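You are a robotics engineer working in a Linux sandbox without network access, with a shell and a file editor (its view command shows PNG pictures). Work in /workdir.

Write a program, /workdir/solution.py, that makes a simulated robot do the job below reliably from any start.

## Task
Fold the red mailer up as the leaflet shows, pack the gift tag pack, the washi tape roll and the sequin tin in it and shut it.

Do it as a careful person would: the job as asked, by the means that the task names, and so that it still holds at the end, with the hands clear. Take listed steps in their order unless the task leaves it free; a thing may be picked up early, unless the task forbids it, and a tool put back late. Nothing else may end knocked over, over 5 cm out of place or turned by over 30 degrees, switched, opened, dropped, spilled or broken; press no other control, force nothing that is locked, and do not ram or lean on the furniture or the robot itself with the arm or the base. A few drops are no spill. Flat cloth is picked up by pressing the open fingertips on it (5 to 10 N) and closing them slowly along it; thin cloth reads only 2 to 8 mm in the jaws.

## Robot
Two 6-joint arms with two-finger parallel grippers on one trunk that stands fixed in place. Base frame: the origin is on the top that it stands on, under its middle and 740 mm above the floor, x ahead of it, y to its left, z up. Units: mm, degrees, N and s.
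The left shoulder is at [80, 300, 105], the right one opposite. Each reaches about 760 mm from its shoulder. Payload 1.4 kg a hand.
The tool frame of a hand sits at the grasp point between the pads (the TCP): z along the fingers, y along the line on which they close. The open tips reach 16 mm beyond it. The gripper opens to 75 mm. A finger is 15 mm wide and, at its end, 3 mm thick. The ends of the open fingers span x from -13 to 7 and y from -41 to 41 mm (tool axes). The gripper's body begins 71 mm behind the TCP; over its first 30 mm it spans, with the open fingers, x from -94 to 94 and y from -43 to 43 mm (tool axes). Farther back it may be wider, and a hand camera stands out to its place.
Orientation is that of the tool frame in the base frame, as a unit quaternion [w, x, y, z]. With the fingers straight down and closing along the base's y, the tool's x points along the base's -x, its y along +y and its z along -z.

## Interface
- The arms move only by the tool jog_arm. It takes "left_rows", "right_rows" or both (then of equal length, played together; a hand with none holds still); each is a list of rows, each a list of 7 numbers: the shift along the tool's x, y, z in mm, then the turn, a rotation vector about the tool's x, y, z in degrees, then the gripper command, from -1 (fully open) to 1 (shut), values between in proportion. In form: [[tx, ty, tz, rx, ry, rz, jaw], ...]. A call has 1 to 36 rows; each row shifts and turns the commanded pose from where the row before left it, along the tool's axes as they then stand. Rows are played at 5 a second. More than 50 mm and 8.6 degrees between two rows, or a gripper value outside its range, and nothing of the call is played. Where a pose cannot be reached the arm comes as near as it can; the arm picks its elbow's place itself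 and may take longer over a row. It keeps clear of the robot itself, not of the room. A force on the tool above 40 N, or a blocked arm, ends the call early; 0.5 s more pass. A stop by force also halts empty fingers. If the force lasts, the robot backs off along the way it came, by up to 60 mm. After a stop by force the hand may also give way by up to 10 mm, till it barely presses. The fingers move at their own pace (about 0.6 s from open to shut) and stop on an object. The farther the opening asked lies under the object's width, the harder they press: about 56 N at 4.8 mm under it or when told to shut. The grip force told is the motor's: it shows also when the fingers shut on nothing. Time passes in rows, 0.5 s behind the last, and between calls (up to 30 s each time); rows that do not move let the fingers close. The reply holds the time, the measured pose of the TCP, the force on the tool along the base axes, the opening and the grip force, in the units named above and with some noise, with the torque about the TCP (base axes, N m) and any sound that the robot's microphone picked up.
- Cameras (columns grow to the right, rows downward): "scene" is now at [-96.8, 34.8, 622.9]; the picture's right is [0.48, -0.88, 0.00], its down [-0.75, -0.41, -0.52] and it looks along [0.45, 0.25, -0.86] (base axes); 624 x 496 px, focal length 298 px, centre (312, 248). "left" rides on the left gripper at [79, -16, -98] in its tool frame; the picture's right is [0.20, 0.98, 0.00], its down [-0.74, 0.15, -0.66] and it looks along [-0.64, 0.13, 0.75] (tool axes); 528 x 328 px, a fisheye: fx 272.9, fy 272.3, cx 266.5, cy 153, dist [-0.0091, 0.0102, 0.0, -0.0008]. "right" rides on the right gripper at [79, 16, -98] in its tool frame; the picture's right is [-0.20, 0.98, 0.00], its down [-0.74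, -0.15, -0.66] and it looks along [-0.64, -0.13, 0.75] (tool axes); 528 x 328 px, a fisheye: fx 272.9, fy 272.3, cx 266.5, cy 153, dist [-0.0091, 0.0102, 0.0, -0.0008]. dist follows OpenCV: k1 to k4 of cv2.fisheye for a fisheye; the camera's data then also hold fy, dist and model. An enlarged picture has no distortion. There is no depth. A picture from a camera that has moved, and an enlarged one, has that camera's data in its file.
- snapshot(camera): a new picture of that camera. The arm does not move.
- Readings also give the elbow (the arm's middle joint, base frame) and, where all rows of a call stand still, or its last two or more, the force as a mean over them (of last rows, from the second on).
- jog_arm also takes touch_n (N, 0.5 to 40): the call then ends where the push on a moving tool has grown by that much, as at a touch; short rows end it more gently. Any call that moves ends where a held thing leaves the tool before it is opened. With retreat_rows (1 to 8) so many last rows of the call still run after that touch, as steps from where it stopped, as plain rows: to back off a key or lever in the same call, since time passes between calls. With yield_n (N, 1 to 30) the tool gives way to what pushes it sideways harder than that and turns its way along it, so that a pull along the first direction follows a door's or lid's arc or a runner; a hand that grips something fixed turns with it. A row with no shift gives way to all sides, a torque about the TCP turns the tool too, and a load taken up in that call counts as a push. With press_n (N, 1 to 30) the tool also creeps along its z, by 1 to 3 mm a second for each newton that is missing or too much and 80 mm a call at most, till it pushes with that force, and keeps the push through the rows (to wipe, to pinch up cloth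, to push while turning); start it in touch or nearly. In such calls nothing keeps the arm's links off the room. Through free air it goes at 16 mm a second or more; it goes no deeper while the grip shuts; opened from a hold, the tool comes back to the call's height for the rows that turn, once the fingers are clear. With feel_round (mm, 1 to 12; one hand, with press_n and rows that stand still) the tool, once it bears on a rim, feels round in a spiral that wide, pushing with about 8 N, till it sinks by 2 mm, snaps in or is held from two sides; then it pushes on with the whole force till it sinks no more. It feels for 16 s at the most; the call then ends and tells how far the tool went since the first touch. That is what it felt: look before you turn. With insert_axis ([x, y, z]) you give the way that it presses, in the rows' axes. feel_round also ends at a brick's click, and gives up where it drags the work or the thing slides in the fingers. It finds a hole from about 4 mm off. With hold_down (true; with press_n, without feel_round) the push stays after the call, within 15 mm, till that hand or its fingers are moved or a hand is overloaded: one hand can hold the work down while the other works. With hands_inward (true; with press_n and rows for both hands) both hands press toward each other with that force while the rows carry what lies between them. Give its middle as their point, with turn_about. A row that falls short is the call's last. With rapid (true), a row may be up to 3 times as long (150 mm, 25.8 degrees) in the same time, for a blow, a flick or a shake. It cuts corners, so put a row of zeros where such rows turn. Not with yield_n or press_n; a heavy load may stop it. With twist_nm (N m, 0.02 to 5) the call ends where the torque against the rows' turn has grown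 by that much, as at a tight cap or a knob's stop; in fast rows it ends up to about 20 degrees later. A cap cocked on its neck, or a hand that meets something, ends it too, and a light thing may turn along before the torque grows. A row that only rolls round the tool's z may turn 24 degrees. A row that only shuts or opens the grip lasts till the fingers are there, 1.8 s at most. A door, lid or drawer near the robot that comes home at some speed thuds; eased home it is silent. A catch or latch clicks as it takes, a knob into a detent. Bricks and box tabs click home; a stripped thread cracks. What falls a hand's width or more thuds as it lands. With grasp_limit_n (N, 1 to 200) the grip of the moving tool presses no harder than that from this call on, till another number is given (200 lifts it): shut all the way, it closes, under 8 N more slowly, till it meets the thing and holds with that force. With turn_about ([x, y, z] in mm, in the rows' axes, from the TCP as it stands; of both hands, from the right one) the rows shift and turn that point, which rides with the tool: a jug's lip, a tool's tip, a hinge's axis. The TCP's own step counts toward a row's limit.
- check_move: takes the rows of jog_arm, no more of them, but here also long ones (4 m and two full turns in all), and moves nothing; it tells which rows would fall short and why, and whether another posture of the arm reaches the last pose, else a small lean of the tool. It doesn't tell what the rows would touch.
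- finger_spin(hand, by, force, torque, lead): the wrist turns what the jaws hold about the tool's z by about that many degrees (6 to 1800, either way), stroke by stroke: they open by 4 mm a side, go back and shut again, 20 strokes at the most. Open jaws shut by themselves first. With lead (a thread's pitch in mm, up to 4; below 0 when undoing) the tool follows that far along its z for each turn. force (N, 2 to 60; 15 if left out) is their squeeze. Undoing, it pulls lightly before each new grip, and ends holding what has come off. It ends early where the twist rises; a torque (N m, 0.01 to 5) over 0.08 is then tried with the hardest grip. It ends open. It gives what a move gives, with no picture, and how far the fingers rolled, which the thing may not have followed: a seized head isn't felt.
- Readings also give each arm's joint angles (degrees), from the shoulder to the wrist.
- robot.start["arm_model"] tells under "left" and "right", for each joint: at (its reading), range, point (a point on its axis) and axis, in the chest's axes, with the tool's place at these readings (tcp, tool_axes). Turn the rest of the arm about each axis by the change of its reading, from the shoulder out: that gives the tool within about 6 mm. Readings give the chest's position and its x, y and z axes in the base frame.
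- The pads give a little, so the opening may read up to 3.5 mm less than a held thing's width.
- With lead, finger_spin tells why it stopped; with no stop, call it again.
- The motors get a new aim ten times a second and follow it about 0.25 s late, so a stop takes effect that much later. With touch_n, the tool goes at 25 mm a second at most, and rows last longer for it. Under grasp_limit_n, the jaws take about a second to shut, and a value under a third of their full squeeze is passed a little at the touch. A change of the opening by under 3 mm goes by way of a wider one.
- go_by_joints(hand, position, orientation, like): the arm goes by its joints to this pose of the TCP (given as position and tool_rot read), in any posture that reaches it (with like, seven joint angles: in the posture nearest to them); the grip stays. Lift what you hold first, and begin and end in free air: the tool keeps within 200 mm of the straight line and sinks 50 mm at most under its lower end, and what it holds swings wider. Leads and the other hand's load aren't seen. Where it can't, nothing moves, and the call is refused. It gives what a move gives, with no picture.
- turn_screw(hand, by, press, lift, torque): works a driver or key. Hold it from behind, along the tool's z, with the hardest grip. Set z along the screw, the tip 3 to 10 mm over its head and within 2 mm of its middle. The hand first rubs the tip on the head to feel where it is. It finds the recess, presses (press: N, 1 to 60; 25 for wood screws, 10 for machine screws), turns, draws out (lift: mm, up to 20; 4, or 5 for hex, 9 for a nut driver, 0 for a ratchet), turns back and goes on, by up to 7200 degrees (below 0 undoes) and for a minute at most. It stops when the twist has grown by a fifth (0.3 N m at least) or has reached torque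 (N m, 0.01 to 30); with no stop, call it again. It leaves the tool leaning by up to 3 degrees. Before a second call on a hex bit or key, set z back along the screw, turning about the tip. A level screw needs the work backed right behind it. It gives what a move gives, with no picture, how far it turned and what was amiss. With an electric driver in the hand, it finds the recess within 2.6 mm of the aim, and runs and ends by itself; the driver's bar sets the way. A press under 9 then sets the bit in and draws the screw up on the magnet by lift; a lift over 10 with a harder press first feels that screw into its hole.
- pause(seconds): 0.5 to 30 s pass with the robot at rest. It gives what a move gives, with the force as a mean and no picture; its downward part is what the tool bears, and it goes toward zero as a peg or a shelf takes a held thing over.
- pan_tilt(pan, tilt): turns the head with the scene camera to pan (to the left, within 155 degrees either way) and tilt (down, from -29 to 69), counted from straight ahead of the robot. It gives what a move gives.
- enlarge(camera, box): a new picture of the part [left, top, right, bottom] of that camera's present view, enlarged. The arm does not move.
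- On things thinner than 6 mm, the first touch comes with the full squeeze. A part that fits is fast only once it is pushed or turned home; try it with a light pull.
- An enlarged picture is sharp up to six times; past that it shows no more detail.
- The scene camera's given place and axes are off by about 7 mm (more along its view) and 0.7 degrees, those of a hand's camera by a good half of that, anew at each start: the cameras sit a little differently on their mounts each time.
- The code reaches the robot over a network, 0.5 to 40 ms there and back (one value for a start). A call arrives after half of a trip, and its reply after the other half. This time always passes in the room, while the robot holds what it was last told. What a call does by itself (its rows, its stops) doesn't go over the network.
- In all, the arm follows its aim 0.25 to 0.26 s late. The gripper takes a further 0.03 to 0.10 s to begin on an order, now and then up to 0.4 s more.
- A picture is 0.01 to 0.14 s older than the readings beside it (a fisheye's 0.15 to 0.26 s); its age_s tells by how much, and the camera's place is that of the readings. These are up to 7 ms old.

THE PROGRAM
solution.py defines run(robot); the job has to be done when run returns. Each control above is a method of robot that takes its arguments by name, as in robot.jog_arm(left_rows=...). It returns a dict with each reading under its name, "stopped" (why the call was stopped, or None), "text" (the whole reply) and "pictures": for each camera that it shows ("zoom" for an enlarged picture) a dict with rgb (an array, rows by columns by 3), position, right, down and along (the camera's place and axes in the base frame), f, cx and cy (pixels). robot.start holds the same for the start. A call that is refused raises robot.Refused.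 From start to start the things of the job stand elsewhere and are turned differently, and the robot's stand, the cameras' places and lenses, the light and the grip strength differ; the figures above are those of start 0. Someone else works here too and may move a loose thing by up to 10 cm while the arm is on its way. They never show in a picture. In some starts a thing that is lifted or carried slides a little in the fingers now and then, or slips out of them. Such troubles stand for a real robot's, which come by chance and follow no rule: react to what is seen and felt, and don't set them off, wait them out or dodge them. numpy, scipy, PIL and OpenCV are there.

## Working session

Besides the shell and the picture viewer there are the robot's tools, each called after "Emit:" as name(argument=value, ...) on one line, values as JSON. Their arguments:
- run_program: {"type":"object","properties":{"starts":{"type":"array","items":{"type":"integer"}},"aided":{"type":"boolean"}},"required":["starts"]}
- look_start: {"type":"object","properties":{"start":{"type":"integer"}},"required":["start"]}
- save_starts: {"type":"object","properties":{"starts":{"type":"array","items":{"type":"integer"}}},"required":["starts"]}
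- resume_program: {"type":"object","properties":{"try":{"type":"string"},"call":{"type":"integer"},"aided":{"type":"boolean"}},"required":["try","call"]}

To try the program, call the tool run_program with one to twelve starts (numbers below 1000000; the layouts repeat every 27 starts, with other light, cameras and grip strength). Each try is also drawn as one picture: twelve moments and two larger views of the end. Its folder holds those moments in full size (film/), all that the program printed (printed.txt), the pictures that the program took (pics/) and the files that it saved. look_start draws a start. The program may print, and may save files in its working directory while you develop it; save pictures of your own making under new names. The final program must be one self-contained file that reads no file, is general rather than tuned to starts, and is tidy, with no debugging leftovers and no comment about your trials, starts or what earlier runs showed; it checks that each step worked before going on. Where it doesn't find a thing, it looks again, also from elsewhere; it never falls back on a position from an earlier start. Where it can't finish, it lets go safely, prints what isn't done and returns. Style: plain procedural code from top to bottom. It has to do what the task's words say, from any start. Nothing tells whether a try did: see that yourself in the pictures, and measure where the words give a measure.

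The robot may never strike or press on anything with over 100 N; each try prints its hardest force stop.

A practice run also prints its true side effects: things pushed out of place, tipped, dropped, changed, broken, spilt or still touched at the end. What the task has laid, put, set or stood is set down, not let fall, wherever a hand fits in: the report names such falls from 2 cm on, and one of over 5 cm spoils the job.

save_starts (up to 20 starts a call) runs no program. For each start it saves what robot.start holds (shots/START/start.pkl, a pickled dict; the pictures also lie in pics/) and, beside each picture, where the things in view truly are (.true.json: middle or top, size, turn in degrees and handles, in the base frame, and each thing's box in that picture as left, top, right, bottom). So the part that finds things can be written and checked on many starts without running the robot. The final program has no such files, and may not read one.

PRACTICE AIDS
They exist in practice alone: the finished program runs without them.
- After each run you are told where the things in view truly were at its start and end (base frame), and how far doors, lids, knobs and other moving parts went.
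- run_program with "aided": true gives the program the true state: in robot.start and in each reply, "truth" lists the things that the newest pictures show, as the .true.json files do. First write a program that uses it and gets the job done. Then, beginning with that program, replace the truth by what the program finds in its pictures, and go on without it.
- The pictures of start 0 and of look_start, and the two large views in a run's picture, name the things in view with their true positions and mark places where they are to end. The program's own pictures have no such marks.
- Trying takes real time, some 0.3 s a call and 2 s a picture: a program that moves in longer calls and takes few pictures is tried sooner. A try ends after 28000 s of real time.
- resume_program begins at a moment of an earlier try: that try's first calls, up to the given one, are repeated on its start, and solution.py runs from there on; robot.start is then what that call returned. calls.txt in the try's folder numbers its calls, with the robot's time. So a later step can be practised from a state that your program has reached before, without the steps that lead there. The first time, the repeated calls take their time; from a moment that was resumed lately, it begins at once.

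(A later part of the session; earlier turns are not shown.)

```bash
cd /workdir && sed -n '/^# ---- Trying and looking/,$p' final.py
```

```text
# ---- Trying and looking ----------------------------------------------------------------------------------------------

# The lid shut, half shut and open.
LID_STATES = dict(lid=90, tuck=90, back=90), dict(lid=50, tuck=65), dict(lid=20, tuck=55)


def attempts(what, count=3):
    """Count the tries at a step; raises Unfinished when the loop runs out."""
    yield from range(count)
    raise Unfinished(what)


def until(done, what, count):
    """Count the tries at a step until it is seen to be done; raises Unfinished if it never is."""
    yield from takewhile(lambda _: not done(), range(count))
    if not done():
        raise Unfinished(what)


def tried(step, *args):
    """Whether a step ran through. After a Setback the hands are cleared."""
    try:
        step(*args)
        return True
    except Setback:
        clear_hands()
        return False


def look(*outcomes):
    """Update the mailer's state from a new picture. The outcomes are the changes that the last step may have made."""
    before = S['box']
    priors = [{**before, **outcome} for outcome in (*outcomes, {})]
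    spread = dict(x=8, y=8, yaw=3, **{wall: 3 for wall in ('front', 'back') if before.get(wall, 0) > 10})
    if any(('held', hand) in S for hand in BASE):
        spread.pop('front', None)
    spread.update({k: np.clip(abs(v - before.get(k, 0)) / 3, 6, 15) for outcome in outcomes
                   for k, v in outcome.items()})
    for wide in (0, 1):
        view = close_up(np.vstack([rim_points(prior) for prior in priors]), 25 + 25 * wide)
        box = best_fit(view, priors, spread)
        if misfit(view, box) < 700:
            break
        spin = (priors[0]['yaw'] - before['yaw'] + 180) % 360 - 180

        def on_the_way(t):
            return dict(yaw=before['yaw'] + t * spin, **{k: before[k] + t * (priors[0][k] - before[k]) for k in 'xy'})

        priors = [box] + [{**prior, **on_the_way(t)} for prior in (priors[0], before) for t in (0, 0.33, 0.67, 1)]
        spread = {**{k: 2 * v for k, v in spread.items()}, 'x': 35, 'y': 35, 'yaw': 15}
    S['box'] = {**box, 'yaw': (box['yaw'] + 30) % 360 - 30}
    if misfit(view, box) > 5400:
        raise Setback('the mailer is not where it was')
    return S['box']


def find_again():
    """Search for the mailer round its last place, from more than one head direction."""
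    for pan in (15, -20, 45):
        box = S['box']
        around = [{**box, 'x': box['x'] + dx, 'y': box['y'] + dy} for dx, dy in product((0, -80, 80), repeat=2)]
        S['box'] = best_fit(head(pan, 62), around, dict(x=30, y=30, yaw=18))
        with suppress(Setback):
            return look()
    raise Unfinished('make out how the mailer lies')


def look_across(hand, *outcomes):
    """Look at the lid from the side with a hand's camera; returns the degrees by which it stands open."""
    box, way = S['box'], SIDE[hand] * turn(UP, 20 * SIDE[hand]) @ axes(S['box'])[0]
    swing(hand, *pose_at(hand, inside(box, 0, 10, 150) - 200 * way, frame(lean(way, 43), -way)), jaw=-1)
    wait(0.5)
    view = snap(hand)
    S['box'] = best_fit(view, [{**box, **outcome} for outcome in (*outcomes, {})],
                        dict(x=3, y=3, yaw=1.5, back=3, lid=10, tuck=10))
    return 181 - angle('back') - angle('lid')


def lid_opening():
    """The degrees by which the lid stands open, from the head's view and a hand's."""
    look(*LID_STATES)
    return look_across('left', *LID_STATES)


def note_obstacles():
    """Look for the leaflet and the board."""
    S['leaflet'], S['board'] = locate_leaflet(head(15, 62)), locate_board(S['scene'])


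def spot_items(view):
    """Note every thing still to pack that a picture shows."""
    for name in S['to pack']:
        score, *place = locate_item(view, name, *TABLE)
        if score > 0.5:
            S['seen'][name] = place


def room_to_work():
    """Take stock of the table; whether the blank can be turned round on it."""
    S['seen'], S['to pack'], S['box'] = {}, list(ITEMS), BENCH
    spot_items(prepare(S['robot'].start['pictures']['scene'], 'scene'))
    S['spots'] = [p[:2] for p, _ in S['seen'].values()]
    note_obstacles()
    return any(sideways_spot(hand)['cost'] < 25 for hand in BASE)


# ---- Step 1: find the blank and calibrate on it ----------------------------------------------------------------------

def find_blank():
    """Find the flat blank, turning the head as needed."""
    for pan, tilt in [(15, 62), (-25, 62), (50, 60), (0, 45)]:
        score, box = locate_blank(head(pan, tilt))
        if score > 0.45:
            S['box'] = fit_edges(close_up(rim_points(box), 12), box, dict(x=30, y=30, yaw=15), (16, 10, 6, 3))[0]
            return S['box']
    raise Unfinished('find the mailer')


def centre_blank():
    """Slide the blank to where both hands can see and reach it."""
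    for _ in range(5):
        box = find_blank()
        middle = 175 + 60 * axes(box)[0][1]
        goal = roomy(dict(x=np.clip(box['x'] + 10, middle - 15, middle + 20), y=10, yaw=box['yaw']), flipping_ease)
        if lies_at(goal, 40) or goal['cost'] > 15:
            return
        tried(slide, box, goal)
        go_home()
    find_blank()


def calibrate():
    """Look at the blank from many sides with both hands, and solve for the errors of arms and cameras."""
    for _ in attempts('match the cameras to the arms', 2):
        scene = close_up(rim_points(S['box']), 12)
        pictures = {hand: [] for hand in BASE}
        for hand, m in SIDE.items():
            for x, y, z, azimuth, tilt, roll in VIEWPOINTS:
                swing(hand, *pose_at(hand, [x, m * y, z], pointing(np.array([1., 0, 0]), m * azimuth, tilt, m * roll)),
                      jaw=-1)
                wait(0.5)
                pictures[hand].append(snap(hand))
            go_home(hand)
        solved = solve_errors(S['box'], scene, pictures)
        if solved:
            break
        find_blank()
    S['box'], S['error'] = solved
    for hand in BASE:
        sync(hand)
    note_obstacles()


def survey():
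    """Bring the blank to the middle and match the cameras to the arms."""
    go_home()
    centre_blank()
    calibrate()


# ---- Step 2: front and back walls ------------------------------------------------------------------------------------

# Changes to the hand's tilt from one try at a flip to the next.
DIPS = 0, -1.5, 1.5


def make_room(first):
    """Turn or slide the blank so that a hand can get at its front wall."""
    box = S['box']
    goals = {degrees: roomy(pivoted(box, degrees), flipping_ease) for degrees in (0, 48, -48)}
    degrees = min(goals, key=lambda d: goals[d]['cost'] + abs(d) / (6 if first else 3))
    if degrees:
        tried(shove, box, degrees)
    elif not lies_at(goals[0], 8):
        tried(slide, box, goals[0])
    go_home()
    look(pivoted(box, degrees) if degrees else pose_of(goals[0]))


def raise_front():
    """Flip the front wall until it stands far enough to be gripped."""
    for attempt in until(lambda: angle('front') > 17, 'raise the front wall', 10):
        ease, hand, x = front_flipper(S['box'])
        if (ease < 0 or S['box']['x'] < 165) and attempt < 5:
            make_room(attempt == 0)
        else:
            tried(flip, hand, S['box'], 'front', x, 52, 4 + DIPS[attempt % 3], min(18 + attempt, 24))
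            go_home()
            look({'front': 35})


def turn_blank(hand, goal):
    """Carry the blank by its front wall until it lies at the goal."""
    for _ in until(lambda: lies_at(goal, 28, 9), 'turn the blank', 5):
        raise_front()
        _, carrier, R, route = best_carry(hand, goal)
        if tried(carry, carrier, S['box'], R, route):
            leave(carrier)
        look({**pose_of(route[-1]), 'front': 42})


def bend_back(hand, holder):
    """Crease the back wall while the other hand pins the floor."""
    pin_floor(S['box'], holder)
    box = look()
    if angle('back') < 15:
        lift_lid(box, hand)
        box = look({'back': 30, 'lid': 4, 'tuck': 0})
    else:
        swing(hand, *pose_at(hand, over_crease(box, hand, 290, 25), facing_crease(box, hand, 60)), jaw=1)
    if angle('back') > 15:
        crease_back(box, hand)
    go_home(hand)
    unpress(holder, 15)
    back_off(holder, 80)
    go_home(holder)


def raise_back(hand):
    """Raise the tuck flap as a handle, then the back wall, until it stands."""
    for attempt in until(lambda: angle('back') > 79, 'raise the back wall', 8):
        if angle('back') < 15:
            tried(flip, hand, S['box'], 'tuck', 25 * SIDE[hand], 40, 5 + DIPS[attempt % 3], min(12 + 3 * attempt, 24))
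            go_home()
            if look({'tuck': 15})['tuck'] < 3:
                continue
        tried(bend_back, hand, OTHER[hand])
        S['box'].update(lid=0, tuck=0)
        look({'back': 86, 'lid': 0, ('back ear', 1): -10, ('back ear', -1): -10}, {'back': 35})


def front_up():
    """Raise the front wall and lay the blank crosswise."""
    raise_front()
    spots = {hand: sideways_spot(hand) for hand in BASE}
    stops = {hand: len(best_carry(hand, spots[hand])[3]) for hand in BASE}
    S['turner'] = hand = min(BASE,
                             key=lambda h: spots[h]['cost'] - 3 * stops[h] + 10 * (SIDE[h] * axes(S['box'])[0][0] > 0))
    turn_blank(hand, spots[hand])


def back_up():
    """Raise the back wall and turn the blank to face the robot."""
    hand = S['turner']
    raise_back(OTHER[hand])
    turn_blank(hand, roomy(dict(x=285, y=55 * SIDE[hand], yaw=90 + 138 * SIDE[hand])))
    turn_blank(hand, roomy(dict(x=280, y=0, yaw=270)))


# ---- Step 3: ears and side walls -------------------------------------------------------------------------------------

def steady_front(hand):
    """Hold the front wall with this hand, unless it does already."""
    if ('held', hand) in S:
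        return
    goal = pose_of(roomy(BENCH, lambda box: ease_at(box, 'wall', OTHER[hand]), 4))
    for _ in attempts('take hold of the front wall'):
        if tried(hold_wall, S['box'], hand, goal):
            S['box']['front'] = 83
            look(goal)
            if pinching(hand) and lies_at(goal):
                return
            let_go(hand)
        look({**goal, 'front': 45})


def turn_in_ear(hand, wall):
    """Fold an ear until it is seen to stand square."""
    ear = wall + ' ear', -SIDE[hand]
    for _ in until(lambda: angle(ear) > 70, f'fold a {wall} ear in', 5):
        steady_front(OTHER[hand])
        tried(fold_ear, S['box'], hand, wall)
        look({ear: 97} if wall == 'front' else {ear: 88, 'back': angle('back') - 8})
    S['box'][ear] = 90


def ears_in():
    """Fold all four ears, each pair while the other hand holds the front wall."""
    for hand in BASE:
        if ('held', hand) in S:
            go_home(OTHER[hand])
            let_go(hand)
            look({'front': 50})
        turn_in_ear(hand, 'front')
        turn_in_ear(hand, 'back')


def build_side(hand):
    """Raise, roll and lock one side wall."""
    box = S['box']
    (roll_side if angle(('outer', -SIDE[hand])) < 15 else catch_side)(box, hand)
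    comb_side(box, hand)
    lock_side(box, hand)
    leave(hand)
    let_go(OTHER[hand])


def erect_side(hand):
    """Work on a side wall until it is seen to stand with the hands off."""
    side = [(name, -SIDE[hand]) for name in ('outer', 'top', 'inner')]
    for attempt in until(lambda: angle(side[0]) > 75, 'lock a side wall', 4):
        steady_front(OTHER[hand])
        if angle('back') < 86:
            tried(square_back, S['box'], hand, 30 if attempt else 5)
            look({'back': 86})
        steady_front(OTHER[hand])
        tried(build_side, hand)
        sprung = [dict(zip(side, (48, 45, inner)), front=85 if angle(('outer', SIDE[hand])) else 55)
                  for inner in (64, 0)]
        look(dict(zip(side, (90, 90, 90)), front=85, back=88), *sprung)
    S['box'].update(zip(side, (90, 90, 90)))


def sides_up():
    """Lock both side walls."""
    for hand in ('right', 'left'):
        erect_side(hand)


# ---- Step 4: packing -------------------------------------------------------------------------------------------------

# Where each thing goes in the mailer (x towards the packing hand, y), and the hand's tilt.
ITEMS = {'gift tag pack': (20, -2, 30), 'washi tape roll': (-19, 24, 40), 'sequin tin': (-34, -22, 18)}

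# The corners of the area that is searched for the things.
TABLE = (-120, -750), (600, 750)


def search(name):
    """Place and yaw of a thing, looked for with the head and then with the hands; None if it is nowhere in sight."""
    if name not in S['seen']:
        go_home()
        spot_items(snap('scene'))
    for x, y in [*S['spots'], (220, 470), (220, -470), (70, 580), (70, -580)]:
        hand = 'left' if y > 0 else 'right'
        out = np.array([x, y, 0]) - BASE[hand]
        p = BASE[hand] + unit(out) * np.clip(np.linalg.norm(out), 230, 340) + 150 * UP
        if name not in S['seen']:
            for roll in (90, -90):
                swing(hand, *pose_at(hand, p, leaning(hand, p, 5, roll)), jaw=-1)
                wait(0.5)
                spot_items(snap(hand))
            go_home(hand)
    return S['seen'].pop(name, None)


def seen_in_box(name, view, likeness):
    """Whether a picture shows the thing between the walls."""
    centre = inside(S['box'], 0, 0, 0)[:2]
    score, p, _ = locate_item(view, name, centre - 90, centre + 90, 19)
    return score > likeness and in_box(p)


def packed(name):
    """Whether the head, or else a hand held above, sees the thing in the mailer."""
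    if seen_in_box(name, close_up(rim_points(S['box']), 25), 0.38):
        return True
    swing_wide('left', *pose_at('left', inside(S['box'], -35, -30, 115), frame(-UP, -axes(S['box'])[0])), -1)
    wait(0.5)
    view = snap('left')
    leave('left')
    return seen_in_box(name, view, 0.55)


def fetch(hand, name, p, yaw):
    """Move neighbours out of the fingers' way, take the thing and put it in its place."""
    x, y, tilt = ITEMS[name]
    p, R, yaw = hover(hand, name, p, yaw, min(tilt, 32))
    for other in [other for other in S['seen'] if yaw is not None and finger_room(p, R, other) < 7]:
        pick(hand, *hover(hand, other, *S['seen'].pop(other), 30)[:2])
        set_aside(S['box'], hand, other)
        p, R, yaw = hover(hand, name, *S['seen'].pop(name, (p, yaw)), min(tilt, 32))
    pick(hand, p, R)
    box = look()
    place(box, hand, x, y, tilt)
    if yaw is not None:
        nudge(box, hand, y + 12, tilt + 3)
    withdraw(box, hand)


def pack(name):
    """Fetch a thing until it is in the mailer, finding it anew if it was moved or slipped."""
    released = False
    for _ in attempts(f'pack the {name}', 5):
        place = search(name)
        if in_box(place[0]) if place else released:
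            return
        if place:
            released = tried(fetch, S.setdefault('packer', 'left' if place[0][1] > 0 else 'right'), name, *place)
        look()
        if packed(name):
            return


def pack_all():
    """Pack the three things."""
    while S['to pack']:
        pack(S['to pack'][0])
        del S['to pack'][0]
    go_home()


# ---- Step 5: the lid -------------------------------------------------------------------------------------------------

def recentre():
    """Bring the mailer back to the bench if it has wandered."""
    box = S['box']
    hand = 'left' if box['y'] < 0 else 'right'
    if abs(box['y']) > 24 or not lies_at(BENCH, 50, 8):
        if tried(hold_box, box, hand, BENCH):
            let_go(hand)
        look(BENCH)


def wings_in():
    """Fold the lid wings until both are seen to stand square."""
    wings = [('wing', m) for m in (1, -1)]
    for _ in until(lambda: min(map(angle, wings)) > 84, 'fold the lid wings', 4):
        recentre()
        if min(map(angle, wings)) < 42:
            tried(bend_wings, S['box'])
            look({'lid': 0, **dict.fromkeys(wings, 58)})
        if min(map(angle, wings)) > 42:
            tried(crease_wings, S['box'])
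            go_home()
            look({'lid': 0, **dict.fromkeys(wings, 93)})
    S['box'].update(dict.fromkeys(wings, 93))


def bend_tuck():
    """Fold the tuck flap while the other hand holds the mailer, and leave it where the lid is shut."""
    hold_box(S['box'], 'right', TUCKING_SPOT)
    fold_tuck(look(TUCKING_SPOT), 'left')
    go_home('left')
    bring(look({'tuck': 52, 'back': 85}), 'right', SHUTTING_SPOT)
    let_go('right')


def tuck_in():
    """Fold the tuck flap until it is seen to stay bent."""
    for _ in attempts('fold the tuck flap'):
        recentre()
        tried(bend_tuck)
        if look({**SHUTTING_SPOT, 'tuck': 52})['tuck'] > 35:
            return


def close_lid():
    """Shut the lid against the other hand and press it home."""
    back_stop(S['box'], 'right')
    look()
    opening = look_across('left')
    if opening > 16:
        shut(S['box'], 'left')
        go_home('left')
        opening = lid_opening()
    if opening <= 16:
        press_home(S['box'], 'left')
    go_home('left')
    back_off('right', 90)
    go_home('right')


def lid_down():
    """Work on the lid until it is seen to be shut with the hands off."""
    for _ in attempts('shut the lid', 5):
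        tried(close_lid)
        opening = lid_opening()
        go_home()
        if opening < 5:
            return


# ---- The job ---------------------------------------------------------------------------------------------------------

STEPS = [('find the mailer', survey), ('raise the front wall', front_up), ('raise the back wall', back_up),
         ('turn the ears in', ears_in), ('lock the side walls', sides_up), ('pack the three things', pack_all),
         ('fold the lid wings', wings_in), ('fold the tuck flap', tuck_in), ('shut the lid', lid_down)]


def run(robot):
    """Fold, pack and shut the mailer; if that cannot be done, let go and tell what is left."""
    begin(robot)
    left = list(STEPS)
    if not room_to_work():
        print('The leaflet or the board leaves no room to fold. Not done:', ', '.join(what for what, _ in left))
        return
    try:
        while left:
            what, step = left[0]
            for _ in attempts(what):
                if tried(step):
                    break
                if step is not survey:
                    find_again()
            del left[0]
        print('The mailer is folded, packed and shut.')
    except Exception as trouble:
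        clear_hands()
        print(f'Could not {trouble}.' if isinstance(trouble, Unfinished) else repr(trouble), 'Not done:',
              ', '.join(what for what, _ in left))
```

```bash
cd /workdir && cp final.py solution.py && cp final.py final_v1.py && python3 -c "import solution"
```

```text
(no output)
```

Emit:
run_program(starts=[80,81,82,83,84,85,86,87,90,91,92,93])

```text
start 80: the program ran to its end; ended at 940 s after 513 calls; force stops 0; side effects: none; picture: runs/088_start80/film.png
truly, at the start (base frame, mm): red mailer middle [212.0, 82.0, 2.0], turned 102.0 degrees; gift tag pack middle [173.0, 612.0, 14.0], turned -42.0 degrees; red mailer inside top [208.0, 81.0, 3.0], turned 102.0 degrees; washi tape roll middle [109.0, 549.0, 14.0], turned -45.0 degrees; sequin tin middle [45.0, 486.0, 14.0], turned -45.0 degrees; red mailer right front ear middle [276.0, 221.0, 2.0], turned to -0.0 degrees (shut 90.0, open 0.0); red mailer front wall middle [304.0, 102.0, 2.0], turned to 0.0 degrees (shut 90.0, open 0.0); red mailer right wall top middle [176.0, 245.0, 2.0], turned to 0.0 degrees (shut 90.0, open 0.0); red mailer right inner wall middle [169.0, 280.0, 2.0], turned to 0.0 degrees (shut 90.0, open 0.0); red mailer right outer wall middle [184.0, 210.0, 2.0], turned to 0.0 degrees (shut 90.0, open 0.0); red mailer left inner wall middle [255.0, -115.0, 2.0], turned to 0.0 degrees (shut 90.0, open 0.0); red mailer left wall top middle [248.0, -81.0, 2.0], turned to 0.0 degrees (shut 90.0, open 0.0); red mailer left front ear middle [329.0, -18.0, 2.0], turned to -0.0 degrees (shut 90.0, open 0.0); red mailer left outer wall middle [240.0, -46.0, 2.0], turned to 0.0 degrees (shut 90.0, open 0.0); red mailer right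 back ear middle [95.0, 182.0, 2.0], turned to 0.0 degrees (shut 90.0, open 0.0); red mailer left back ear middle [147.0, -57.0, 2.0], turned to 0.0 degrees (shut 90.0, open 0.0)
truly, at the end (base frame, mm): red mailer middle [281.0, -9.0, 2.0], turned -111.0 degrees; red mailer inside top [285.0, -11.0, 3.0], turned -111.0 degrees; red mailer right wall top middle [247.0, -98.0, 67.0], turned to 82.0 degrees (shut 90.0, open 0.0); red mailer right outer wall middle [246.0, -101.0, 34.0], turned to 89.6 degrees (shut 90.0, open 0.0); red mailer left front ear middle [281.0, 93.0, 35.0], turned to 89.5 degrees (shut 90.0, open 0.0); red mailer left wall top middle [315.0, 80.0, 67.0], turned to 82.0 degrees (shut 90.0, open 0.0); red mailer right inner wall middle [249.0, -95.0, 35.0], turned to 97.3 degrees (shut 90.0, open 0.0); red mailer right lid wing middle [251.0, -90.0, 40.0], turned to 92.3 degrees (shut 90.0, open 0.0); red mailer left outer wall middle [316.0, 83.0, 34.0], turned to 89.6 degrees (shut 90.0, open 0.0); red mailer left inner wall middle [313.0, 76.0, 35.0], turned to 97.3 degrees (shut 90.0, open 0.0); red mailer left lid wing middle [312.0, 71.0, 40.0], turned to 93.0 degrees (shut 90.0, open 0.0); red mailer right front ear middle [213.0, -85.0, 35.0], turned to 89.5 degrees (shut 90.0, open 0.0); red mailer back wall middle [338.0, -31.0, 34.0], turned to 91.2 degrees (shut 90.0, open 0.0); red mailer lid middle [281.0, -9.0, 64.0], turned to 90.9 degrees (shut 90.0, open 0.0); red mailer front wall middle [221.0, 13.0, 34.0], turned to 85.8 degrees (shut 90.0, open 0.0); red mailer tuck flap middle [226.0, 12.0, 33.0], turned to 88.6 degrees (shut 90.0, open 0.0)
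truly, parts that move: red mailer right front ear turns from 90 (shut) to 0 (open) degrees: -0 at the start, -0 to 165.7 on the way, 89.5 at the end; red mailer front wall turns from 90 (shut) to 0 (open) degrees: 0 at the start, 0 to 90.4 on the way, 85.8 at the end; red mailer right wall top turns from 90 (shut) to 0 (open) degrees: 0 at the start, 0 to 98.8 on the way, 82 at the end; red mailer right inner wall turns from 90 (shut) to 0 (open) degrees: 0 at the start, 0 to 110.9 on the way, 97.3 at the end; red mailer right outer wall turns from 90 (shut) to 0 (open) degrees: 0 at the start, 0 to 90.6 on the way, 89.6 at the end; red mailer left inner wall turns from 90 (shut) to 0 (open) degrees: 0 at the start, 0 to 110.9 on the way, 97.3 at the end; red mailer left wall top turns from 90 (shut) to 0 (open) degrees: 0 at the start, 0 to 98.8 on the way, 82 at the end; red mailer left front ear turns from 90 (shut) to 0 (open) degrees: -0 at the start, -0 to 164.1 on the way, 89.5 at the end
The mailer is folded, packed and shut.

start 81: the program ran to its end; ended at 921 s after 508 calls; force stops 0; side effects: none; picture: runs/088_start81/film.png
truly, at the start (base frame, mm): red mailer middle [210.0, 154.0, 2.0], turned 111.0 degrees; gift tag pack middle [198.0, 640.0, 14.0], turned 37.0 degrees; red mailer inside top [206.0, 153.0, 3.0], turned 111.0 degrees; washi tape roll middle [248.0, 565.0, 14.0], turned 34.0 degrees; sequin tin middle [299.0, 491.0, 14.0], turned 34.0 degrees; red mailer right front ear middle [252.0, 302.0, 2.0], turned to -0.0 degrees (shut 90.0, open 0.0); red mailer front wall middle [297.0, 188.0, 2.0], turned to 0.0 degrees (shut 90.0, open 0.0); red mailer left front ear middle [340.0, 73.0, 2.0], turned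 to -0.0 degrees (shut 90.0, open 0.0); red mailer right outer wall middle [163.0, 276.0, 2.0], turned to 0.0 degrees (shut 90.0, open 0.0); red mailer right wall top middle [150.0, 310.0, 2.0], turned to 0.0 degrees (shut 90.0, open 0.0); red mailer left inner wall middle [282.0, -35.0, 2.0], turned to 0.0 degrees (shut 90.0, open 0.0); red mailer left outer wall middle [257.0, 32.0, 2.0], turned to 0.0 degrees (shut 90.0, open 0.0); small kit board middle [248.0, 565.0, 3.0], turned 34.0 degrees; red mailer left wall top middle [269.0, -2.0, 2.0], turned to 0.0 degrees (shut 90.0, open 0.0); red mailer right back ear middle [79.0, 235.0, 2.0], turned to 0.0 degrees (shut 90.0, open 0.0); red mailer back wall middle [122.0, 120.0, 2.0], turned to -0.0 degrees (shut 90.0, open 0.0)
truly, at the end (base frame, mm): red mailer middle [273.0, -9.0, 2.0], turned -111.0 degrees; red mailer inside top [277.0, -11.0, 3.0], turned -111.0 degrees; red mailer right wall top middle [239.0, -98.0, 67.0], turned to 83.1 degrees (shut 90.0, open 0.0); red mailer right outer wall middle [237.0, -101.0, 34.0], turned to 89.6 degrees (shut 90.0, open 0.0); red mailer right inner wall middle [240.0, -94.0, 35.0], turned to 96.2 degrees (shut 90.0, open 0.0); red mailer left front ear middle [273.0, 93.0, 35.0], turned to 89.8 degrees (shut 90.0, open 0.0); red mailer left wall top middle [308.0, 79.0, 67.0], turned to 85.3 degrees (shut 90.0, open 0.0); red mailer right lid wing middle [242.0, -89.0, 40.0], turned to 93.3 degrees (shut 90.0, open 0.0); red mailer left outer wall middle [309.0, 83.0, 34.0], turned to 89.6 degrees (shut 90.0, open 0.0); red mailer left inner wall middle [307.0, 76.0, 35.0], turned to 94.0 degrees (shut 90.0, open 0.0); red mailer right front ear middle [204.0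, -84.0, 35.0], turned to 89.7 degrees (shut 90.0, open 0.0); red mailer left lid wing middle [305.0, 71.0, 40.0], turned to 92.5 degrees (shut 90.0, open 0.0); red mailer back wall middle [330.0, -31.0, 34.0], turned to 91.2 degrees (shut 90.0, open 0.0); red mailer lid middle [273.0, -9.0, 64.0], turned to 91.0 degrees (shut 90.0, open 0.0); small kit board middle [251.0, 566.0, 3.0], turned 34.0 degrees; red mailer front wall middle [213.0, 14.0, 34.0], turned to 84.0 degrees (shut 90.0, open 0.0)
truly, parts that move: red mailer right front ear turns from 90 (shut) to 0 (open) degrees: -0 at the start, -0 to 164.7 on the way, 89.7 at the end; red mailer front wall turns from 90 (shut) to 0 (open) degrees: 0 at the start, 0 to 91.2 on the way, 84 at the end; red mailer left front ear turns from 90 (shut) to 0 (open) degrees: -0 at the start, -0 to 166.1 on the way, 89.8 at the end; red mailer right outer wall turns from 90 (shut) to 0 (open) degrees: 0 at the start, 0 to 90.5 on the way, 89.6 at the end; red mailer right wall top turns from 90 (shut) to 0 (open) degrees: 0 at the start, -0.1 to 98.8 on the way, 83.1 at the end; red mailer left inner wall turns from 90 (shut) to 0 (open) degrees: 0 at the start, 0 to 110.1 on the way, 94 at the end; red mailer left outer wall turns from 90 (shut) to 0 (open) degrees: 0 at the start, 0 to 90.5 on the way, 89.6 at the end; red mailer left wall top turns from 90 (shut) to 0 (open) degrees: 0 at the start, 0 to 99.1 on the way, 85.3 at the end
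The mailer is folded, packed and shut.

start 82: the program ran to its end; ended at 393 s after 223 calls; force stops 1, the hardest at 40 N; side effects: none; picture: runs/088_start82/film.png
truly, at the start (base frame, mm): red mailer middle [278.0, 143.0, 2.0], turned 99.0 degrees; gift tag pack middle [236.0, 537.0, 14.0], turned -76.0 degrees; red mailer inside top [274.0, 142.0, 3.0], turned 99.0 degrees; washi tape roll middle [147.0, 520.0, 14.0], turned -79.0 degrees; sequin tin middle [59.0, 502.0, 14.0], turned -79.0 degrees; red mailer right front ear middle [350.0, 279.0, 2.0], turned to -0.0 degrees (shut 90.0, open 0.0); red mailer front wall middle [371.0, 158.0, 2.0], turned to 0.0 degrees (shut 90.0, open 0.0); red mailer right outer wall middle [257.0, 272.0, 2.0], turned to 0.0 degrees (shut 90.0, open 0.0); red mailer right wall top middle [251.0, 308.0, 2.0], turned to 0.0 degrees (shut 90.0, open 0.0); red mailer right inner wall middle [246.0, 343.0, 2.0], turned to 0.0 degrees (shut 90.0, open 0.0); red mailer right back ear middle [167.0, 249.0, 2.0], turned to 0.0 degrees (shut 90.0, open 0.0); red mailer left inner wall middle [311.0, -56.0, 2.0], turned to 0.0 degrees (shut 90.0, open 0.0); red mailer left front ear middle [389.0, 37.0, 2.0], turned to -0.0 degrees (shut 90.0, open 0.0); red mailer back wall middle [185.0, 128.0, 2.0], turned to -0.0 degrees (shut 90.0, open 0.0); red mailer left wall top middle [305.0, -22.0, 2.0], turned to 0.0 degrees (shut 90.0, open 0.0); red mailer left outer wall middle [299.0, 14.0, 2.0], turned to 0.0 degrees (shut 90.0, open 0.0)
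truly, at the end (base frame, mm): red mailer middle [254.0, 55.0, 2.0], turned -177.0 degrees; gift tag pack middle [236.0, 537.0, 14.0], turned -76.0 degrees; red mailer inside top [254.0, 51.0, 3.0], turned -177.0 degrees; sequin tin middle [59.0, 502.0, 14.0], turned -79.0 degrees; red mailer tuck flap middle [270.0, -217.0, 13.0], turned to 23.5 degrees (shut 90.0, open 0.0); red mailer front wall middle [249.0, 142.0, 22.0], turned to 38.9 degrees (shut 90.0, open 0.0); red mailer left front ear middle [371.0, 148.0, 21.0], turned to -0.0 degrees (shut 90.0, open 0.0); red mailer lid middle [265.0, -131.0, 2.0], turned to -0.0 degrees (shut 90.0, open 0.0); red mailer right lid wing middle [154.0, -138.0, 2.0], turned to 0.2 degrees (shut 90.0, open 0.0); red mailer left lid wing middle [376.0, -125.0, 2.0], turned to 0.7 degrees (shut 90.0, open 0.0); red mailer right front ear middle [127.0, 134.0, 21.0], turned to 0.0 degrees (shut 90.0, open 0.0); red mailer left outer wall middle [385.0, 63.0, 2.0], turned to 0.0 degrees (shut 90.0, open 0.0); small kit board middle [147.0, 520.0, 3.0], turned -79.0 degrees; red mailer back wall middle [260.0, -39.0, 2.0], turned to -0.0 degrees (shut 90.0, open 0.0); red mailer left wall top middle [421.0, 65.0, 2.0], turned to 0.0 degrees (shut 90.0, open 0.0); red mailer left inner wall middle [456.0, 67.0, 2.0], turned to -0.0 degrees (shut 90.0, open 0.0)
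truly, parts that move: red mailer right front ear turns from 90 (shut) to 0 (open) degrees: -0 at the start, -0 to -0 on the way, 0 at the end; red mailer front wall turns from 90 (shut) to 0 (open) degrees: 0 at the start, 0 to 86.8 on the way, 38.9 at the end; red mailer right outer wall turns from 90 (shut) to 0 (open) degrees: 0 at the start, 0 to 0.2 on the way, -0 at the end; red mailer right wall top turns from 90 (shut) to 0 (open) degrees: 0 at the start, 0 to 0 on the way, -0 at the end; red mailer right inner wall turns from 90 (shut) to 0 (open) degrees: 0 at the start, 0 to 0 on the way, 0 at the end; red mailer right back ear turns from 90 (shut) to 0 (open) degrees: 0 at the start, 0 to 0.2 on the way, 0.2 at the end; red mailer left inner wall turns from 90 (shut) to 0 (open) degrees: 0 at the start, 0 to 0 on the way, -0 at the end; red mailer left front ear turns from 90 (shut) to 0 (open) degrees: -0 at the start, -0 to -0 on the way, -0 at the end
Could not raise the back wall. Not done: raise the back wall, turn the ears in, lock the side walls, pack the three things, fold the lid wings, fold the tuck flap, shut the lid

start 83: the program ran to its end; ended at 940 s after 512 calls; force stops 0; side effects: none; picture: runs/088_start83/film.png
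truly, at the start (base frame, mm): red mailer middle [231.0, 154.0, 2.0], turned 89.0 degrees; gift tag pack middle [265.0, 661.0, 14.0], turned -44.0 degrees; red mailer inside top [227.0, 154.0, 3.0], turned 89.0 degrees; washi tape roll middle [199.0, 600.0, 14.0], turned -47.0 degrees; sequin tin middle [133.0, 538.0, 14.0], turned -47.0 degrees; red mailer right front ear middle [325.0, 275.0, 2.0], turned to -0.0 degrees (shut 90.0, open 0.0); red mailer front wall middle [325.0, 153.0, 2.0], turned to 0.0 degrees (shut 90.0, open 0.0); red mailer right outer wall middle [233.0, 285.0, 2.0], turned to 0.0 degrees (shut 90.0, open 0.0); red mailer right wall top middle [233.0, 320.0, 2.0], turned to 0.0 degrees (shut 90.0, open 0.0); red mailer right inner wall middle [234.0, 356.0, 2.0], turned to 0.0 degrees (shut 90.0, open 0.0); red mailer right back ear middle [140.0, 277.0, 2.0], turned to 0.0 degrees (shut 90.0, open 0.0); red mailer left front ear middle [323.0, 30.0, 2.0], turned to -0.0 degrees (shut 90.0, open 0.0); red mailer back wall middle [137.0, 155.0, 2.0], turned to -0.0 degrees (shut 90.0, open 0.0); red mailer left inner wall middle [229.0, -49.0, 2.0], turned to 0.0 degrees (shut 90.0, open 0.0); red mailer left outer wall middle [230.0, 23.0, 2.0], turned to 0.0 degrees (shut 90.0, open 0.0); red mailer left wall top middle [230.0, -13.0, 2.0], turned to 0.0 degrees (shut 90.0, open 0.0)
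truly, at the end (base frame, mm): red mailer middle [268.0, -8.0, 2.0], turned -112.0 degrees; red mailer inside top [272.0, -9.0, 3.0], turned -112.0 degrees; red mailer right wall top middle [232.0, -96.0, 67.0], turned to 88.4 degrees (shut 90.0, open 0.0); red mailer left front ear middle [270.0, 94.0, 35.0], turned to 89.5 degrees (shut 90.0, open 0.0); red mailer right outer wall middle [231.0, -99.0, 34.0], turned to 89.6 degrees (shut 90.0, open 0.0); red mailer left wall top middle [304.0, 80.0, 67.0], turned to 84.5 degrees (shut 90.0, open 0.0); red mailer right inner wall middle [234.0, -92.0, 35.0], turned to 91.0 degrees (shut 90.0, open 0.0); red mailer right lid wing middle [236.0, -87.0, 40.0], turned to 93.1 degrees (shut 90.0, open 0.0); red mailer left outer wall middle [306.0, 83.0, 34.0], turned to 89.6 degrees (shut 90.0, open 0.0); red mailer left inner wall middle [303.0, 77.0, 35.0], turned to 94.8 degrees (shut 90.0, open 0.0); red mailer left lid wing middle [301.0, 71.0, 40.0], turned to 93.6 degrees (shut 90.0, open 0.0); red mailer right front ear middle [198.0, -82.0, 35.0], turned to 89.6 degrees (shut 90.0, open 0.0); red mailer back wall middle [325.0, -31.0, 34.0], turned to 91.2 degrees (shut 90.0, open 0.0); red mailer lid middle [268.0, -8.0, 64.0], turned to 91.0 degrees (shut 90.0, open 0.0); red mailer front wall middle [208.0, 17.0, 34.0], turned to 84.3 degrees (shut 90.0, open 0.0); red mailer tuck flap middle [214.0, 15.0, 33.0], turned to 88.5 degrees (shut 90.0, open 0.0)
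truly, parts that move: red mailer right front ear turns from 90 (shut) to 0 (open) degrees: -0 at the start, -0 to 165.2 on the way, 89.6 at the end; red mailer front wall turns from 90 (shut) to 0 (open) degrees: 0 at the start, 0 to 91 on the way, 84.3 at the end; red mailer right outer wall turns from 90 (shut) to 0 (open) degrees: 0 at the start, -0.1 to 90.6 on the way, 89.6 at the end; red mailer right wall top turns from 90 (shut) to 0 (open) degrees: 0 at the start, -0.1 to 98.7 on the way, 88.4 at the end; red mailer right inner wall turns from 90 (shut) to 0 (open) degrees: 0 at the start, 0 to 111.7 on the way, 91 at the end; red mailer right back ear turns from 90 (shut) to 0 (open) degrees: 0 at the start, -27.9 to 153.5 on the way, 89.6 at the end; red mailer left front ear turns from 90 (shut) to 0 (open) degrees: -0 at the start, -0 to 165.3 on the way, 89.5 at the end; red mailer back wall turns from 90 (shut) to 0 (open) degrees: -0 at the start, -0.1 to 146.9 on the way, 91.2 at the end
The mailer is folded, packed and shut.

start 84: the program ran to its end; ended at 1077 s after 579 calls; force stops 0; side effects: none; picture: runs/088_start84/film.png
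truly, at the start (base frame, mm): red mailer middle [182.0, 140.0, 2.0], turned 92.0 degrees; gift tag pack middle [15.0, 564.0, 14.0], turned 92.0 degrees; red mailer inside top [178.0, 140.0, 3.0], turned 92.0 degrees; washi tape roll middle [105.0, 562.0, 14.0], turned 89.0 degrees; sequin tin middle [195.0, 560.0, 14.0], turned 89.0 degrees; red mailer right front ear middle [270.0, 266.0, 2.0], turned to -0.0 degrees (shut 90.0, open 0.0); red mailer front wall middle [275.0, 144.0, 2.0], turned to 0.0 degrees (shut 90.0, open 0.0); red mailer right outer wall middle [177.0, 271.0, 2.0], turned to 0.0 degrees (shut 90.0, open 0.0); red mailer right wall top middle [176.0, 307.0, 2.0], turned to 0.0 degrees (shut 90.0, open 0.0); red mailer right inner wall middle [175.0, 342.0, 2.0], turned to 0.0 degrees (shut 90.0, open 0.0); red mailer left front ear middle [279.0, 21.0, 2.0], turned to -0.0 degrees (shut 90.0, open 0.0); red mailer right back ear middle [85.0, 260.0, 2.0], turned to 0.0 degrees (shut 90.0, open 0.0); red mailer left inner wall middle [189.0, -62.0, 2.0], turned to 0.0 degrees (shut 90.0, open 0.0); red mailer left wall top middle [187.0, -26.0, 2.0], turned to 0.0 degrees (shut 90.0, open 0.0); red mailer back wall middle [88.0, 137.0, 2.0], turned to -0.0 degrees (shut 90.0, open 0.0); red mailer left outer wall middle [186.0, 9.0, 2.0], turned to 0.0 degrees (shut 90.0, open 0.0)
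truly, at the end (base frame, mm): red mailer middle [328.0, -5.0, 2.0], turned -148.0 degrees; gift tag pack middle [383.0, 16.0, 11.0], turned -66.0 degrees; washi tape roll middle [329.0, -48.0, 11.0], turned -85.0 degrees; sequin tin middle [291.0, -19.0, 11.0], turned -34.0 degrees; red mailer right back ear middle [265.0, -85.0, 33.0], turned to 89.5 degrees (shut 90.0, open 0.0); red mailer right lid wing middle [258.0, -55.0, 97.0], turned to 93.4 degrees (shut 90.0, open 0.0); red mailer right wall top middle [247.0, -55.0, 67.0], turned to 83.2 degrees (shut 90.0, open 0.0); red mailer tuck flap middle [306.0, 30.0, 147.0], turned to 71.2 degrees (shut 90.0, open 0.0); red mailer front wall middle [295.0, 49.0, 34.0], turned to 87.1 degrees (shut 90.0, open 0.0); red mailer right outer wall middle [244.0, -57.0, 34.0], turned to 89.6 degrees (shut 90.0, open 0.0); red mailer right inner wall middle [250.0, -53.0, 35.0], turned to 96.1 degrees (shut 90.0, open 0.0); red mailer back wall middle [360.0, -58.0, 34.0], turned to 88.7 degrees (shut 90.0, open 0.0); red mailer lid middle [340.0, -26.0, 112.0], turned to 41.7 degrees (shut 90.0, open 0.0); red mailer left wall top middle [409.0, 45.0, 67.0], turned to 82.1 degrees (shut 90.0, open 0.0); red mailer left lid wing middle [403.0, 35.0, 97.0], turned to 93.3 degrees (shut 90.0, open 0.0); red mailer left outer wall middle [412.0, 46.0, 34.0], turned to 89.6 degrees (shut 90.0, open 0.0)
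truly, parts that move: red mailer right front ear turns from 90 (shut) to 0 (open) degrees: -0 at the start, -0 to 165.9 on the way, 89.5 at the end; red mailer front wall turns from 90 (shut) to 0 (open) degrees: 0 at the start, 0 to 90.8 on the way, 87.1 at the end; red mailer right outer wall turns from 90 (shut) to 0 (open) degrees: 0 at the start, -0.4 to 90.6 on the way, 89.6 at the end; red mailer right wall top turns from 90 (shut) to 0 (open) degrees: 0 at the start, -0.1 to 98.5 on the way, 83.2 at the end; red mailer right inner wall turns from 90 (shut) to 0 (open) degrees: 0 at the start, 0 to 111.9 on the way, 96.1 at the end; red mailer left front ear turns from 90 (shut) to 0 (open) degrees: -0 at the start, -0 to 165.9 on the way, 89.5 at the end; red mailer right back ear turns from 90 (shut) to 0 (open) degrees: 0 at the start, -26.2 to 151.4 on the way, 89.5 at the end; red mailer left inner wall turns from 90 (shut) to 0 (open) degrees: 0 at the start, 0 to 111.4 on the way, 97.2 at the end
The mailer is folded, packed and shut.

start 85: the program ran to its end; ended at 918 s after 508 calls; force stops 0; side effects: none; picture: runs/088_start85/film.png
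truly, at the start (base frame, mm): red mailer middle [290.0, 143.0, 2.0], turned 64.0 degrees; gift tag pack middle [172.0, 461.0, 14.0], turned -135.0 degrees; red mailer inside top [286.0, 144.0, 3.0], turned 64.0 degrees; washi tape roll middle [112.0, 528.0, 14.0], turned -138.0 degrees; sequin tin middle [52.0, 595.0, 14.0], turned -138.0 degrees; red mailer right inner wall middle [377.0, 325.0, 2.0], turned to 0.0 degrees (shut 90.0, open 0.0); red mailer right wall top middle [361.0, 293.0, 2.0], turned to 0.0 degrees (shut 90.0, open 0.0); red mailer right outer wall middle [346.0, 261.0, 2.0], turned to 0.0 degrees (shut 90.0, open 0.0); red mailer right front ear middle [426.0, 213.0, 2.0], turned to -0.0 degrees (shut 90.0, open 0.0); red mailer right back ear middle [259.0, 293.0, 2.0], turned to 0.0 degrees (shut 90.0, open 0.0); red mailer front wall middle [374.0, 102.0, 2.0], turned to 0.0 degrees (shut 90.0, open 0.0); red mailer back wall middle [205.0, 183.0, 2.0], turned to -0.0 degrees (shut 90.0, open 0.0); red mailer right lid wing middle [169.0, 324.0, 2.0], turned to 0.0 degrees (shut 90.0, open 0.0); red mailer lid middle [121.0, 223.0, 2.0], turned to -0.0 degrees (shut 90.0, open 0.0); red mailer left front ear middle [321.0, -8.0, 2.0], turned to -0.0 degrees (shut 90.0, open 0.0); red mailer left outer wall middle [233.0, 24.0, 2.0], turned to 0.0 degrees (shut 90.0, open 0.0)
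truly, at the end (base frame, mm): red mailer middle [268.0, -17.0, 2.0], turned -114.0 degrees; red mailer inside top [272.0, -19.0, 3.0], turned -114.0 degrees; red mailer right wall top middle [230.0, -104.0, 67.0], turned to 84.4 degrees (shut 90.0, open 0.0); red mailer right outer wall middle [229.0, -107.0, 34.0], turned to 89.6 degrees (shut 90.0, open 0.0); red mailer left front ear middle [272.0, 85.0, 35.0], turned to 89.8 degrees (shut 90.0, open 0.0); red mailer right inner wall middle [232.0, -101.0, 35.0], turned to 94.9 degrees (shut 90.0, open 0.0); red mailer left wall top middle [306.0, 70.0, 67.0], turned to 84.7 degrees (shut 90.0, open 0.0); red mailer right lid wing middle [234.0, -96.0, 40.0], turned to 93.1 degrees (shut 90.0, open 0.0); red mailer left outer wall middle [308.0, 73.0, 34.0], turned to 89.6 degrees (shut 90.0, open 0.0); red mailer left inner wall middle [305.0, 67.0, 35.0], turned to 94.6 degrees (shut 90.0, open 0.0); red mailer left lid wing middle [303.0, 62.0, 40.0], turned to 90.7 degrees (shut 90.0, open 0.0); red mailer right front ear middle [196.0, -89.0, 35.0], turned to 89.8 degrees (shut 90.0, open 0.0); red mailer back wall middle [324.0, -41.0, 34.0], turned to 91.2 degrees (shut 90.0, open 0.0); red mailer lid middle [268.0, -17.0, 64.0], turned to 91.0 degrees (shut 90.0, open 0.0); red mailer front wall middle [209.0, 9.0, 34.0], turned to 84.0 degrees (shut 90.0, open 0.0); red mailer tuck flap middle [214.0, 7.0, 33.0], turned to 88.4 degrees (shut 90.0, open 0.0)
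truly, parts that move: red mailer right inner wall turns from 90 (shut) to 0 (open) degrees: 0 at the start, 0 to 111.6 on the way, 94.9 at the end; red mailer right wall top turns from 90 (shut) to 0 (open) degrees: 0 at the start, 0 to 98.9 on the way, 84.4 at the end; red mailer right outer wall turns from 90 (shut) to 0 (open) degrees: 0 at the start, 0 to 90.6 on the way, 89.6 at the end; red mailer right front ear turns from 90 (shut) to 0 (open) degrees: -0 at the start, -0 to 167.4 on the way, 89.8 at the end; red mailer right back ear turns from 90 (shut) to 0 (open) degrees: 0 at the start, -29.4 to 153 on the way, 89.6 at the end; red mailer front wall turns from 90 (shut) to 0 (open) degrees: 0 at the start, 0 to 90.5 on the way, 84 at the end; red mailer back wall turns from 90 (shut) to 0 (open) degrees: -0 at the start, -0.1 to 147.4 on the way, 91.2 at the end; red mailer right lid wing turns from 90 (shut) to 0 (open) degrees: 0 at the start, 0 to 162.7 on the way, 93.1 at the end
The mailer is folded, packed and shut.

start 86: the program ran to its end; ended at 933 s after 522 calls; force stops 0; side effects: none; picture: runs/088_start86/film.png
truly, at the start (base frame, mm): red mailer middle [252.0, 156.0, 2.0], turned 66.0 degrees; gift tag pack middle [185.0, 480.0, 14.0], turned -161.0 degrees; red mailer inside top [248.0, 158.0, 3.0], turned 66.0 degrees; washi tape roll middle [161.0, 567.0, 14.0], turned -164.0 degrees; sequin tin middle [137.0, 654.0, 14.0], turned -164.0 degrees; red mailer right front ear middle [387.0, 229.0, 2.0], turned to -0.0 degrees (shut 90.0, open 0.0); red mailer right inner wall middle [335.0, 340.0, 2.0], turned to 0.0 degrees (shut 90.0, open 0.0); red mailer right wall top middle [321.0, 308.0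, 2.0], turned to 0.0 degrees (shut 90.0, open 0.0); red mailer right outer wall middle [306.0, 276.0, 2.0], turned to 0.0 degrees (shut 90.0, open 0.0); red mailer right back ear middle [218.0, 306.0, 2.0], turned to 0.0 degrees (shut 90.0, open 0.0); red mailer front wall middle [337.0, 118.0, 2.0], turned to 0.0 degrees (shut 90.0, open 0.0); red mailer back wall middle [166.0, 195.0, 2.0], turned to -0.0 degrees (shut 90.0, open 0.0); red mailer right lid wing middle [127.0, 335.0, 2.0], turned to 0.0 degrees (shut 90.0, open 0.0); red mailer left front ear middle [286.0, 6.0, 2.0], turned to -0.0 degrees (shut 90.0, open 0.0); red mailer lid middle [82.0, 233.0, 2.0], turned to -0.0 degrees (shut 90.0, open 0.0); red mailer left outer wall middle [198.0, 37.0, 2.0], turned to 0.0 degrees (shut 90.0, open 0.0)
truly, at the end (base frame, mm): red mailer middle [276.0, -12.0, 2.0], turned -113.0 degrees; red mailer inside top [279.0, -14.0, 3.0], turned -113.0 degrees; red mailer right wall top middle [238.0, -100.0, 67.0], turned to 85.9 degrees (shut 90.0, open 0.0); red mailer right outer wall middle [237.0, -103.0, 34.0], turned to 89.6 degrees (shut 90.0, open 0.0); red mailer left front ear middle [279.0, 90.0, 35.0], turned to 89.5 degrees (shut 90.0, open 0.0); red mailer left wall top middle [313.0, 75.0, 67.0], turned to 83.0 degrees (shut 90.0, open 0.0); red mailer right inner wall middle [240.0, -96.0, 35.0], turned to 93.5 degrees (shut 90.0, open 0.0); red mailer right lid wing middle [242.0, -92.0, 40.0], turned to 91.7 degrees (shut 90.0, open 0.0); red mailer left outer wall middle [314.0, 79.0, 34.0], turned to 89.6 degrees (shut 90.0, open 0.0); red mailer left inner wall middle [312.0, 72.0, 35.0], turned to 96.3 degrees (shut 90.0, open 0.0);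 red mailer left lid wing middle [310.0, 66.0, 40.0], turned to 93.7 degrees (shut 90.0, open 0.0); red mailer right front ear middle [205.0, -85.0, 35.0], turned to 89.5 degrees (shut 90.0, open 0.0); red mailer back wall middle [332.0, -36.0, 34.0], turned to 91.2 degrees (shut 90.0, open 0.0); red mailer lid middle [276.0, -12.0, 64.0], turned to 91.0 degrees (shut 90.0, open 0.0); red mailer front wall middle [217.0, 13.0, 34.0], turned to 85.1 degrees (shut 90.0, open 0.0); red mailer tuck flap middle [222.0, 11.0, 33.0], turned to 88.5 degrees (shut 90.0, open 0.0)
truly, parts that move: red mailer right front ear turns from 90 (shut) to 0 (open) degrees: -0 at the start, -0 to 167.2 on the way, 89.5 at the end; red mailer right inner wall turns from 90 (shut) to 0 (open) degrees: 0 at the start, 0 to 110.8 on the way, 93.5 at the end; red mailer right wall top turns from 90 (shut) to 0 (open) degrees: 0 at the start, 0 to 98.8 on the way, 85.9 at the end; red mailer right outer wall turns from 90 (shut) to 0 (open) degrees: 0 at the start, 0 to 90.6 on the way, 89.6 at the end; red mailer right back ear turns from 90 (shut) to 0 (open) degrees: 0 at the start, -25.1 to 147.8 on the way, 89.6 at the end; red mailer front wall turns from 90 (shut) to 0 (open) degrees: 0 at the start, 0 to 90.7 on the way, 85.1 at the end; red mailer back wall turns from 90 (shut) to 0 (open) degrees: -0 at the start, -0.1 to 145.5 on the way, 91.2 at the end; red mailer right lid wing turns from 90 (shut) to 0 (open) degrees: 0 at the start, -1.7 to 161.4 on the way, 91.7 at the end
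The mailer is folded, packed and shut.

start 87: the program ran to its end; ended at 948 s after 519 calls; force stops 0; side effects: none; picture: runs/088_start87/film.png
truly, at the start (base frame, mm): red mailer middle [210.0, 149.0, 2.0], turned 104.0 degrees; gift tag pack middle [-16.0, 666.0, 14.0], turned 34.0 degrees; red mailer inside top [206.0, 148.0, 3.0], turned 104.0 degrees; washi tape roll middle [30.0, 589.0, 14.0], turned 31.0 degrees; sequin tin middle [76.0, 512.0, 14.0], turned 31.0 degrees; red mailer right front ear middle [271.0, 290.0, 2.0], turned to -0.0 degrees (shut 90.0, open 0.0); red mailer front wall middle [301.0, 171.0, 2.0], turned to 0.0 degrees (shut 90.0, open 0.0); red mailer right outer wall middle [179.0, 276.0, 2.0], turned to 0.0 degrees (shut 90.0, open 0.0); red mailer right wall top middle [170.0, 311.0, 2.0], turned to 0.0 degrees (shut 90.0, open 0.0); red mailer right inner wall middle [162.0, 345.0, 2.0], turned to 0.0 degrees (shut 90.0, open 0.0); red mailer left front ear middle [329.0, 52.0, 2.0], turned to -0.0 degrees (shut 90.0, open 0.0); red mailer left inner wall middle [257.0, -48.0, 2.0], turned to 0.0 degrees (shut 90.0, open 0.0); red mailer right back ear middle [91.0, 246.0, 2.0], turned to 0.0 degrees (shut 90.0, open 0.0); red mailer left outer wall middle [241.0, 22.0, 2.0], turned to 0.0 degrees (shut 90.0, open 0.0); red mailer left wall top middle [249.0, -13.0, 2.0], turned to 0.0 degrees (shut 90.0, open 0.0); red mailer back wall middle [118.0, 127.0, 2.0], turned to -0.0 degrees (shut 90.0, open 0.0)
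truly, at the end (base frame, mm): red mailer middle [261.0, -7.0, 2.0], turned -112.0 degrees; red mailer inside top [265.0, -8.0, 3.0], turned -112.0 degrees; red mailer right wall top middle [226.0, -95.0, 67.0], turned to 86.2 degrees (shut 90.0, open 0.0); red mailer right outer wall middle [225.0, -98.0, 34.0], turned to 89.6 degrees (shut 90.0, open 0.0); red mailer left front ear middle [262.0, 95.0, 35.0], turned to 89.5 degrees (shut 90.0, open 0.0); red mailer left wall top middle [297.0, 82.0, 67.0], turned to 84.5 degrees (shut 90.0, open 0.0); red mailer right inner wall middle [227.0, -92.0, 35.0], turned to 93.1 degrees (shut 90.0, open 0.0); red mailer right lid wing middle [230.0, -87.0, 40.0], turned to 91.7 degrees (shut 90.0, open 0.0); red mailer left outer wall middle [298.0, 85.0, 34.0], turned to 89.6 degrees (shut 90.0, open 0.0); red mailer left inner wall middle [295.0, 78.0, 35.0], turned to 94.8 degrees (shut 90.0, open 0.0); red mailer left lid wing middle [294.0, 73.0, 40.0], turned to 93.2 degrees (shut 90.0, open 0.0); red mailer right front ear middle [191.0, -81.0, 35.0], turned to 89.6 degrees (shut 90.0, open 0.0); red mailer back wall middle [318.0, -29.0, 34.0], turned to 91.2 degrees (shut 90.0, open 0.0); red mailer lid middle [262.0, -7.0, 64.0], turned to 91.0 degrees (shut 90.0, open 0.0); red mailer front wall middle [201.0, 17.0, 34.0], turned to 84.1 degrees (shut 90.0, open 0.0); red mailer tuck flap middle [207.0, 15.0, 33.0], turned to 88.5 degrees (shut 90.0, open 0.0)
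truly, parts that move: red mailer right front ear turns from 90 (shut) to 0 (open) degrees: -0 at the start, -0 to 167 on the way, 89.6 at the end; red mailer front wall turns from 90 (shut) to 0 (open) degrees: 0 at the start, 0 to 90.4 on the way, 84.1 at the end; red mailer right outer wall turns from 90 (shut) to 0 (open) degrees: 0 at the start, 0 to 90.4 on the way, 89.6 at the end; red mailer right wall top turns from 90 (shut) to 0 (open) degrees: 0 at the start, 0 to 99.2 on the way, 86.2 at the end; red mailer right inner wall turns from 90 (shut) to 0 (open) degrees: 0 at the start, 0 to 103.1 on the way, 93.1 at the end; red mailer left front ear turns from 90 (shut) to 0 (open) degrees: -0 at the start, -0 to 163.9 on the way, 89.5 at the end; red mailer left inner wall turns from 90 (shut) to 0 (open) degrees: 0 at the start, -0.1 to 109.9 on the way, 94.8 at the end; red mailer right back ear turns from 90 (shut) to 0 (open) degrees: 0 at the start, -39.5 to 148.2 on the way, 89.6 at the end
The mailer is folded, packed and shut.

start 90: the program ran to its end; ended at 929 s after 510 calls; force stops 0; side effects: none; picture: runs/088_start90/film.png
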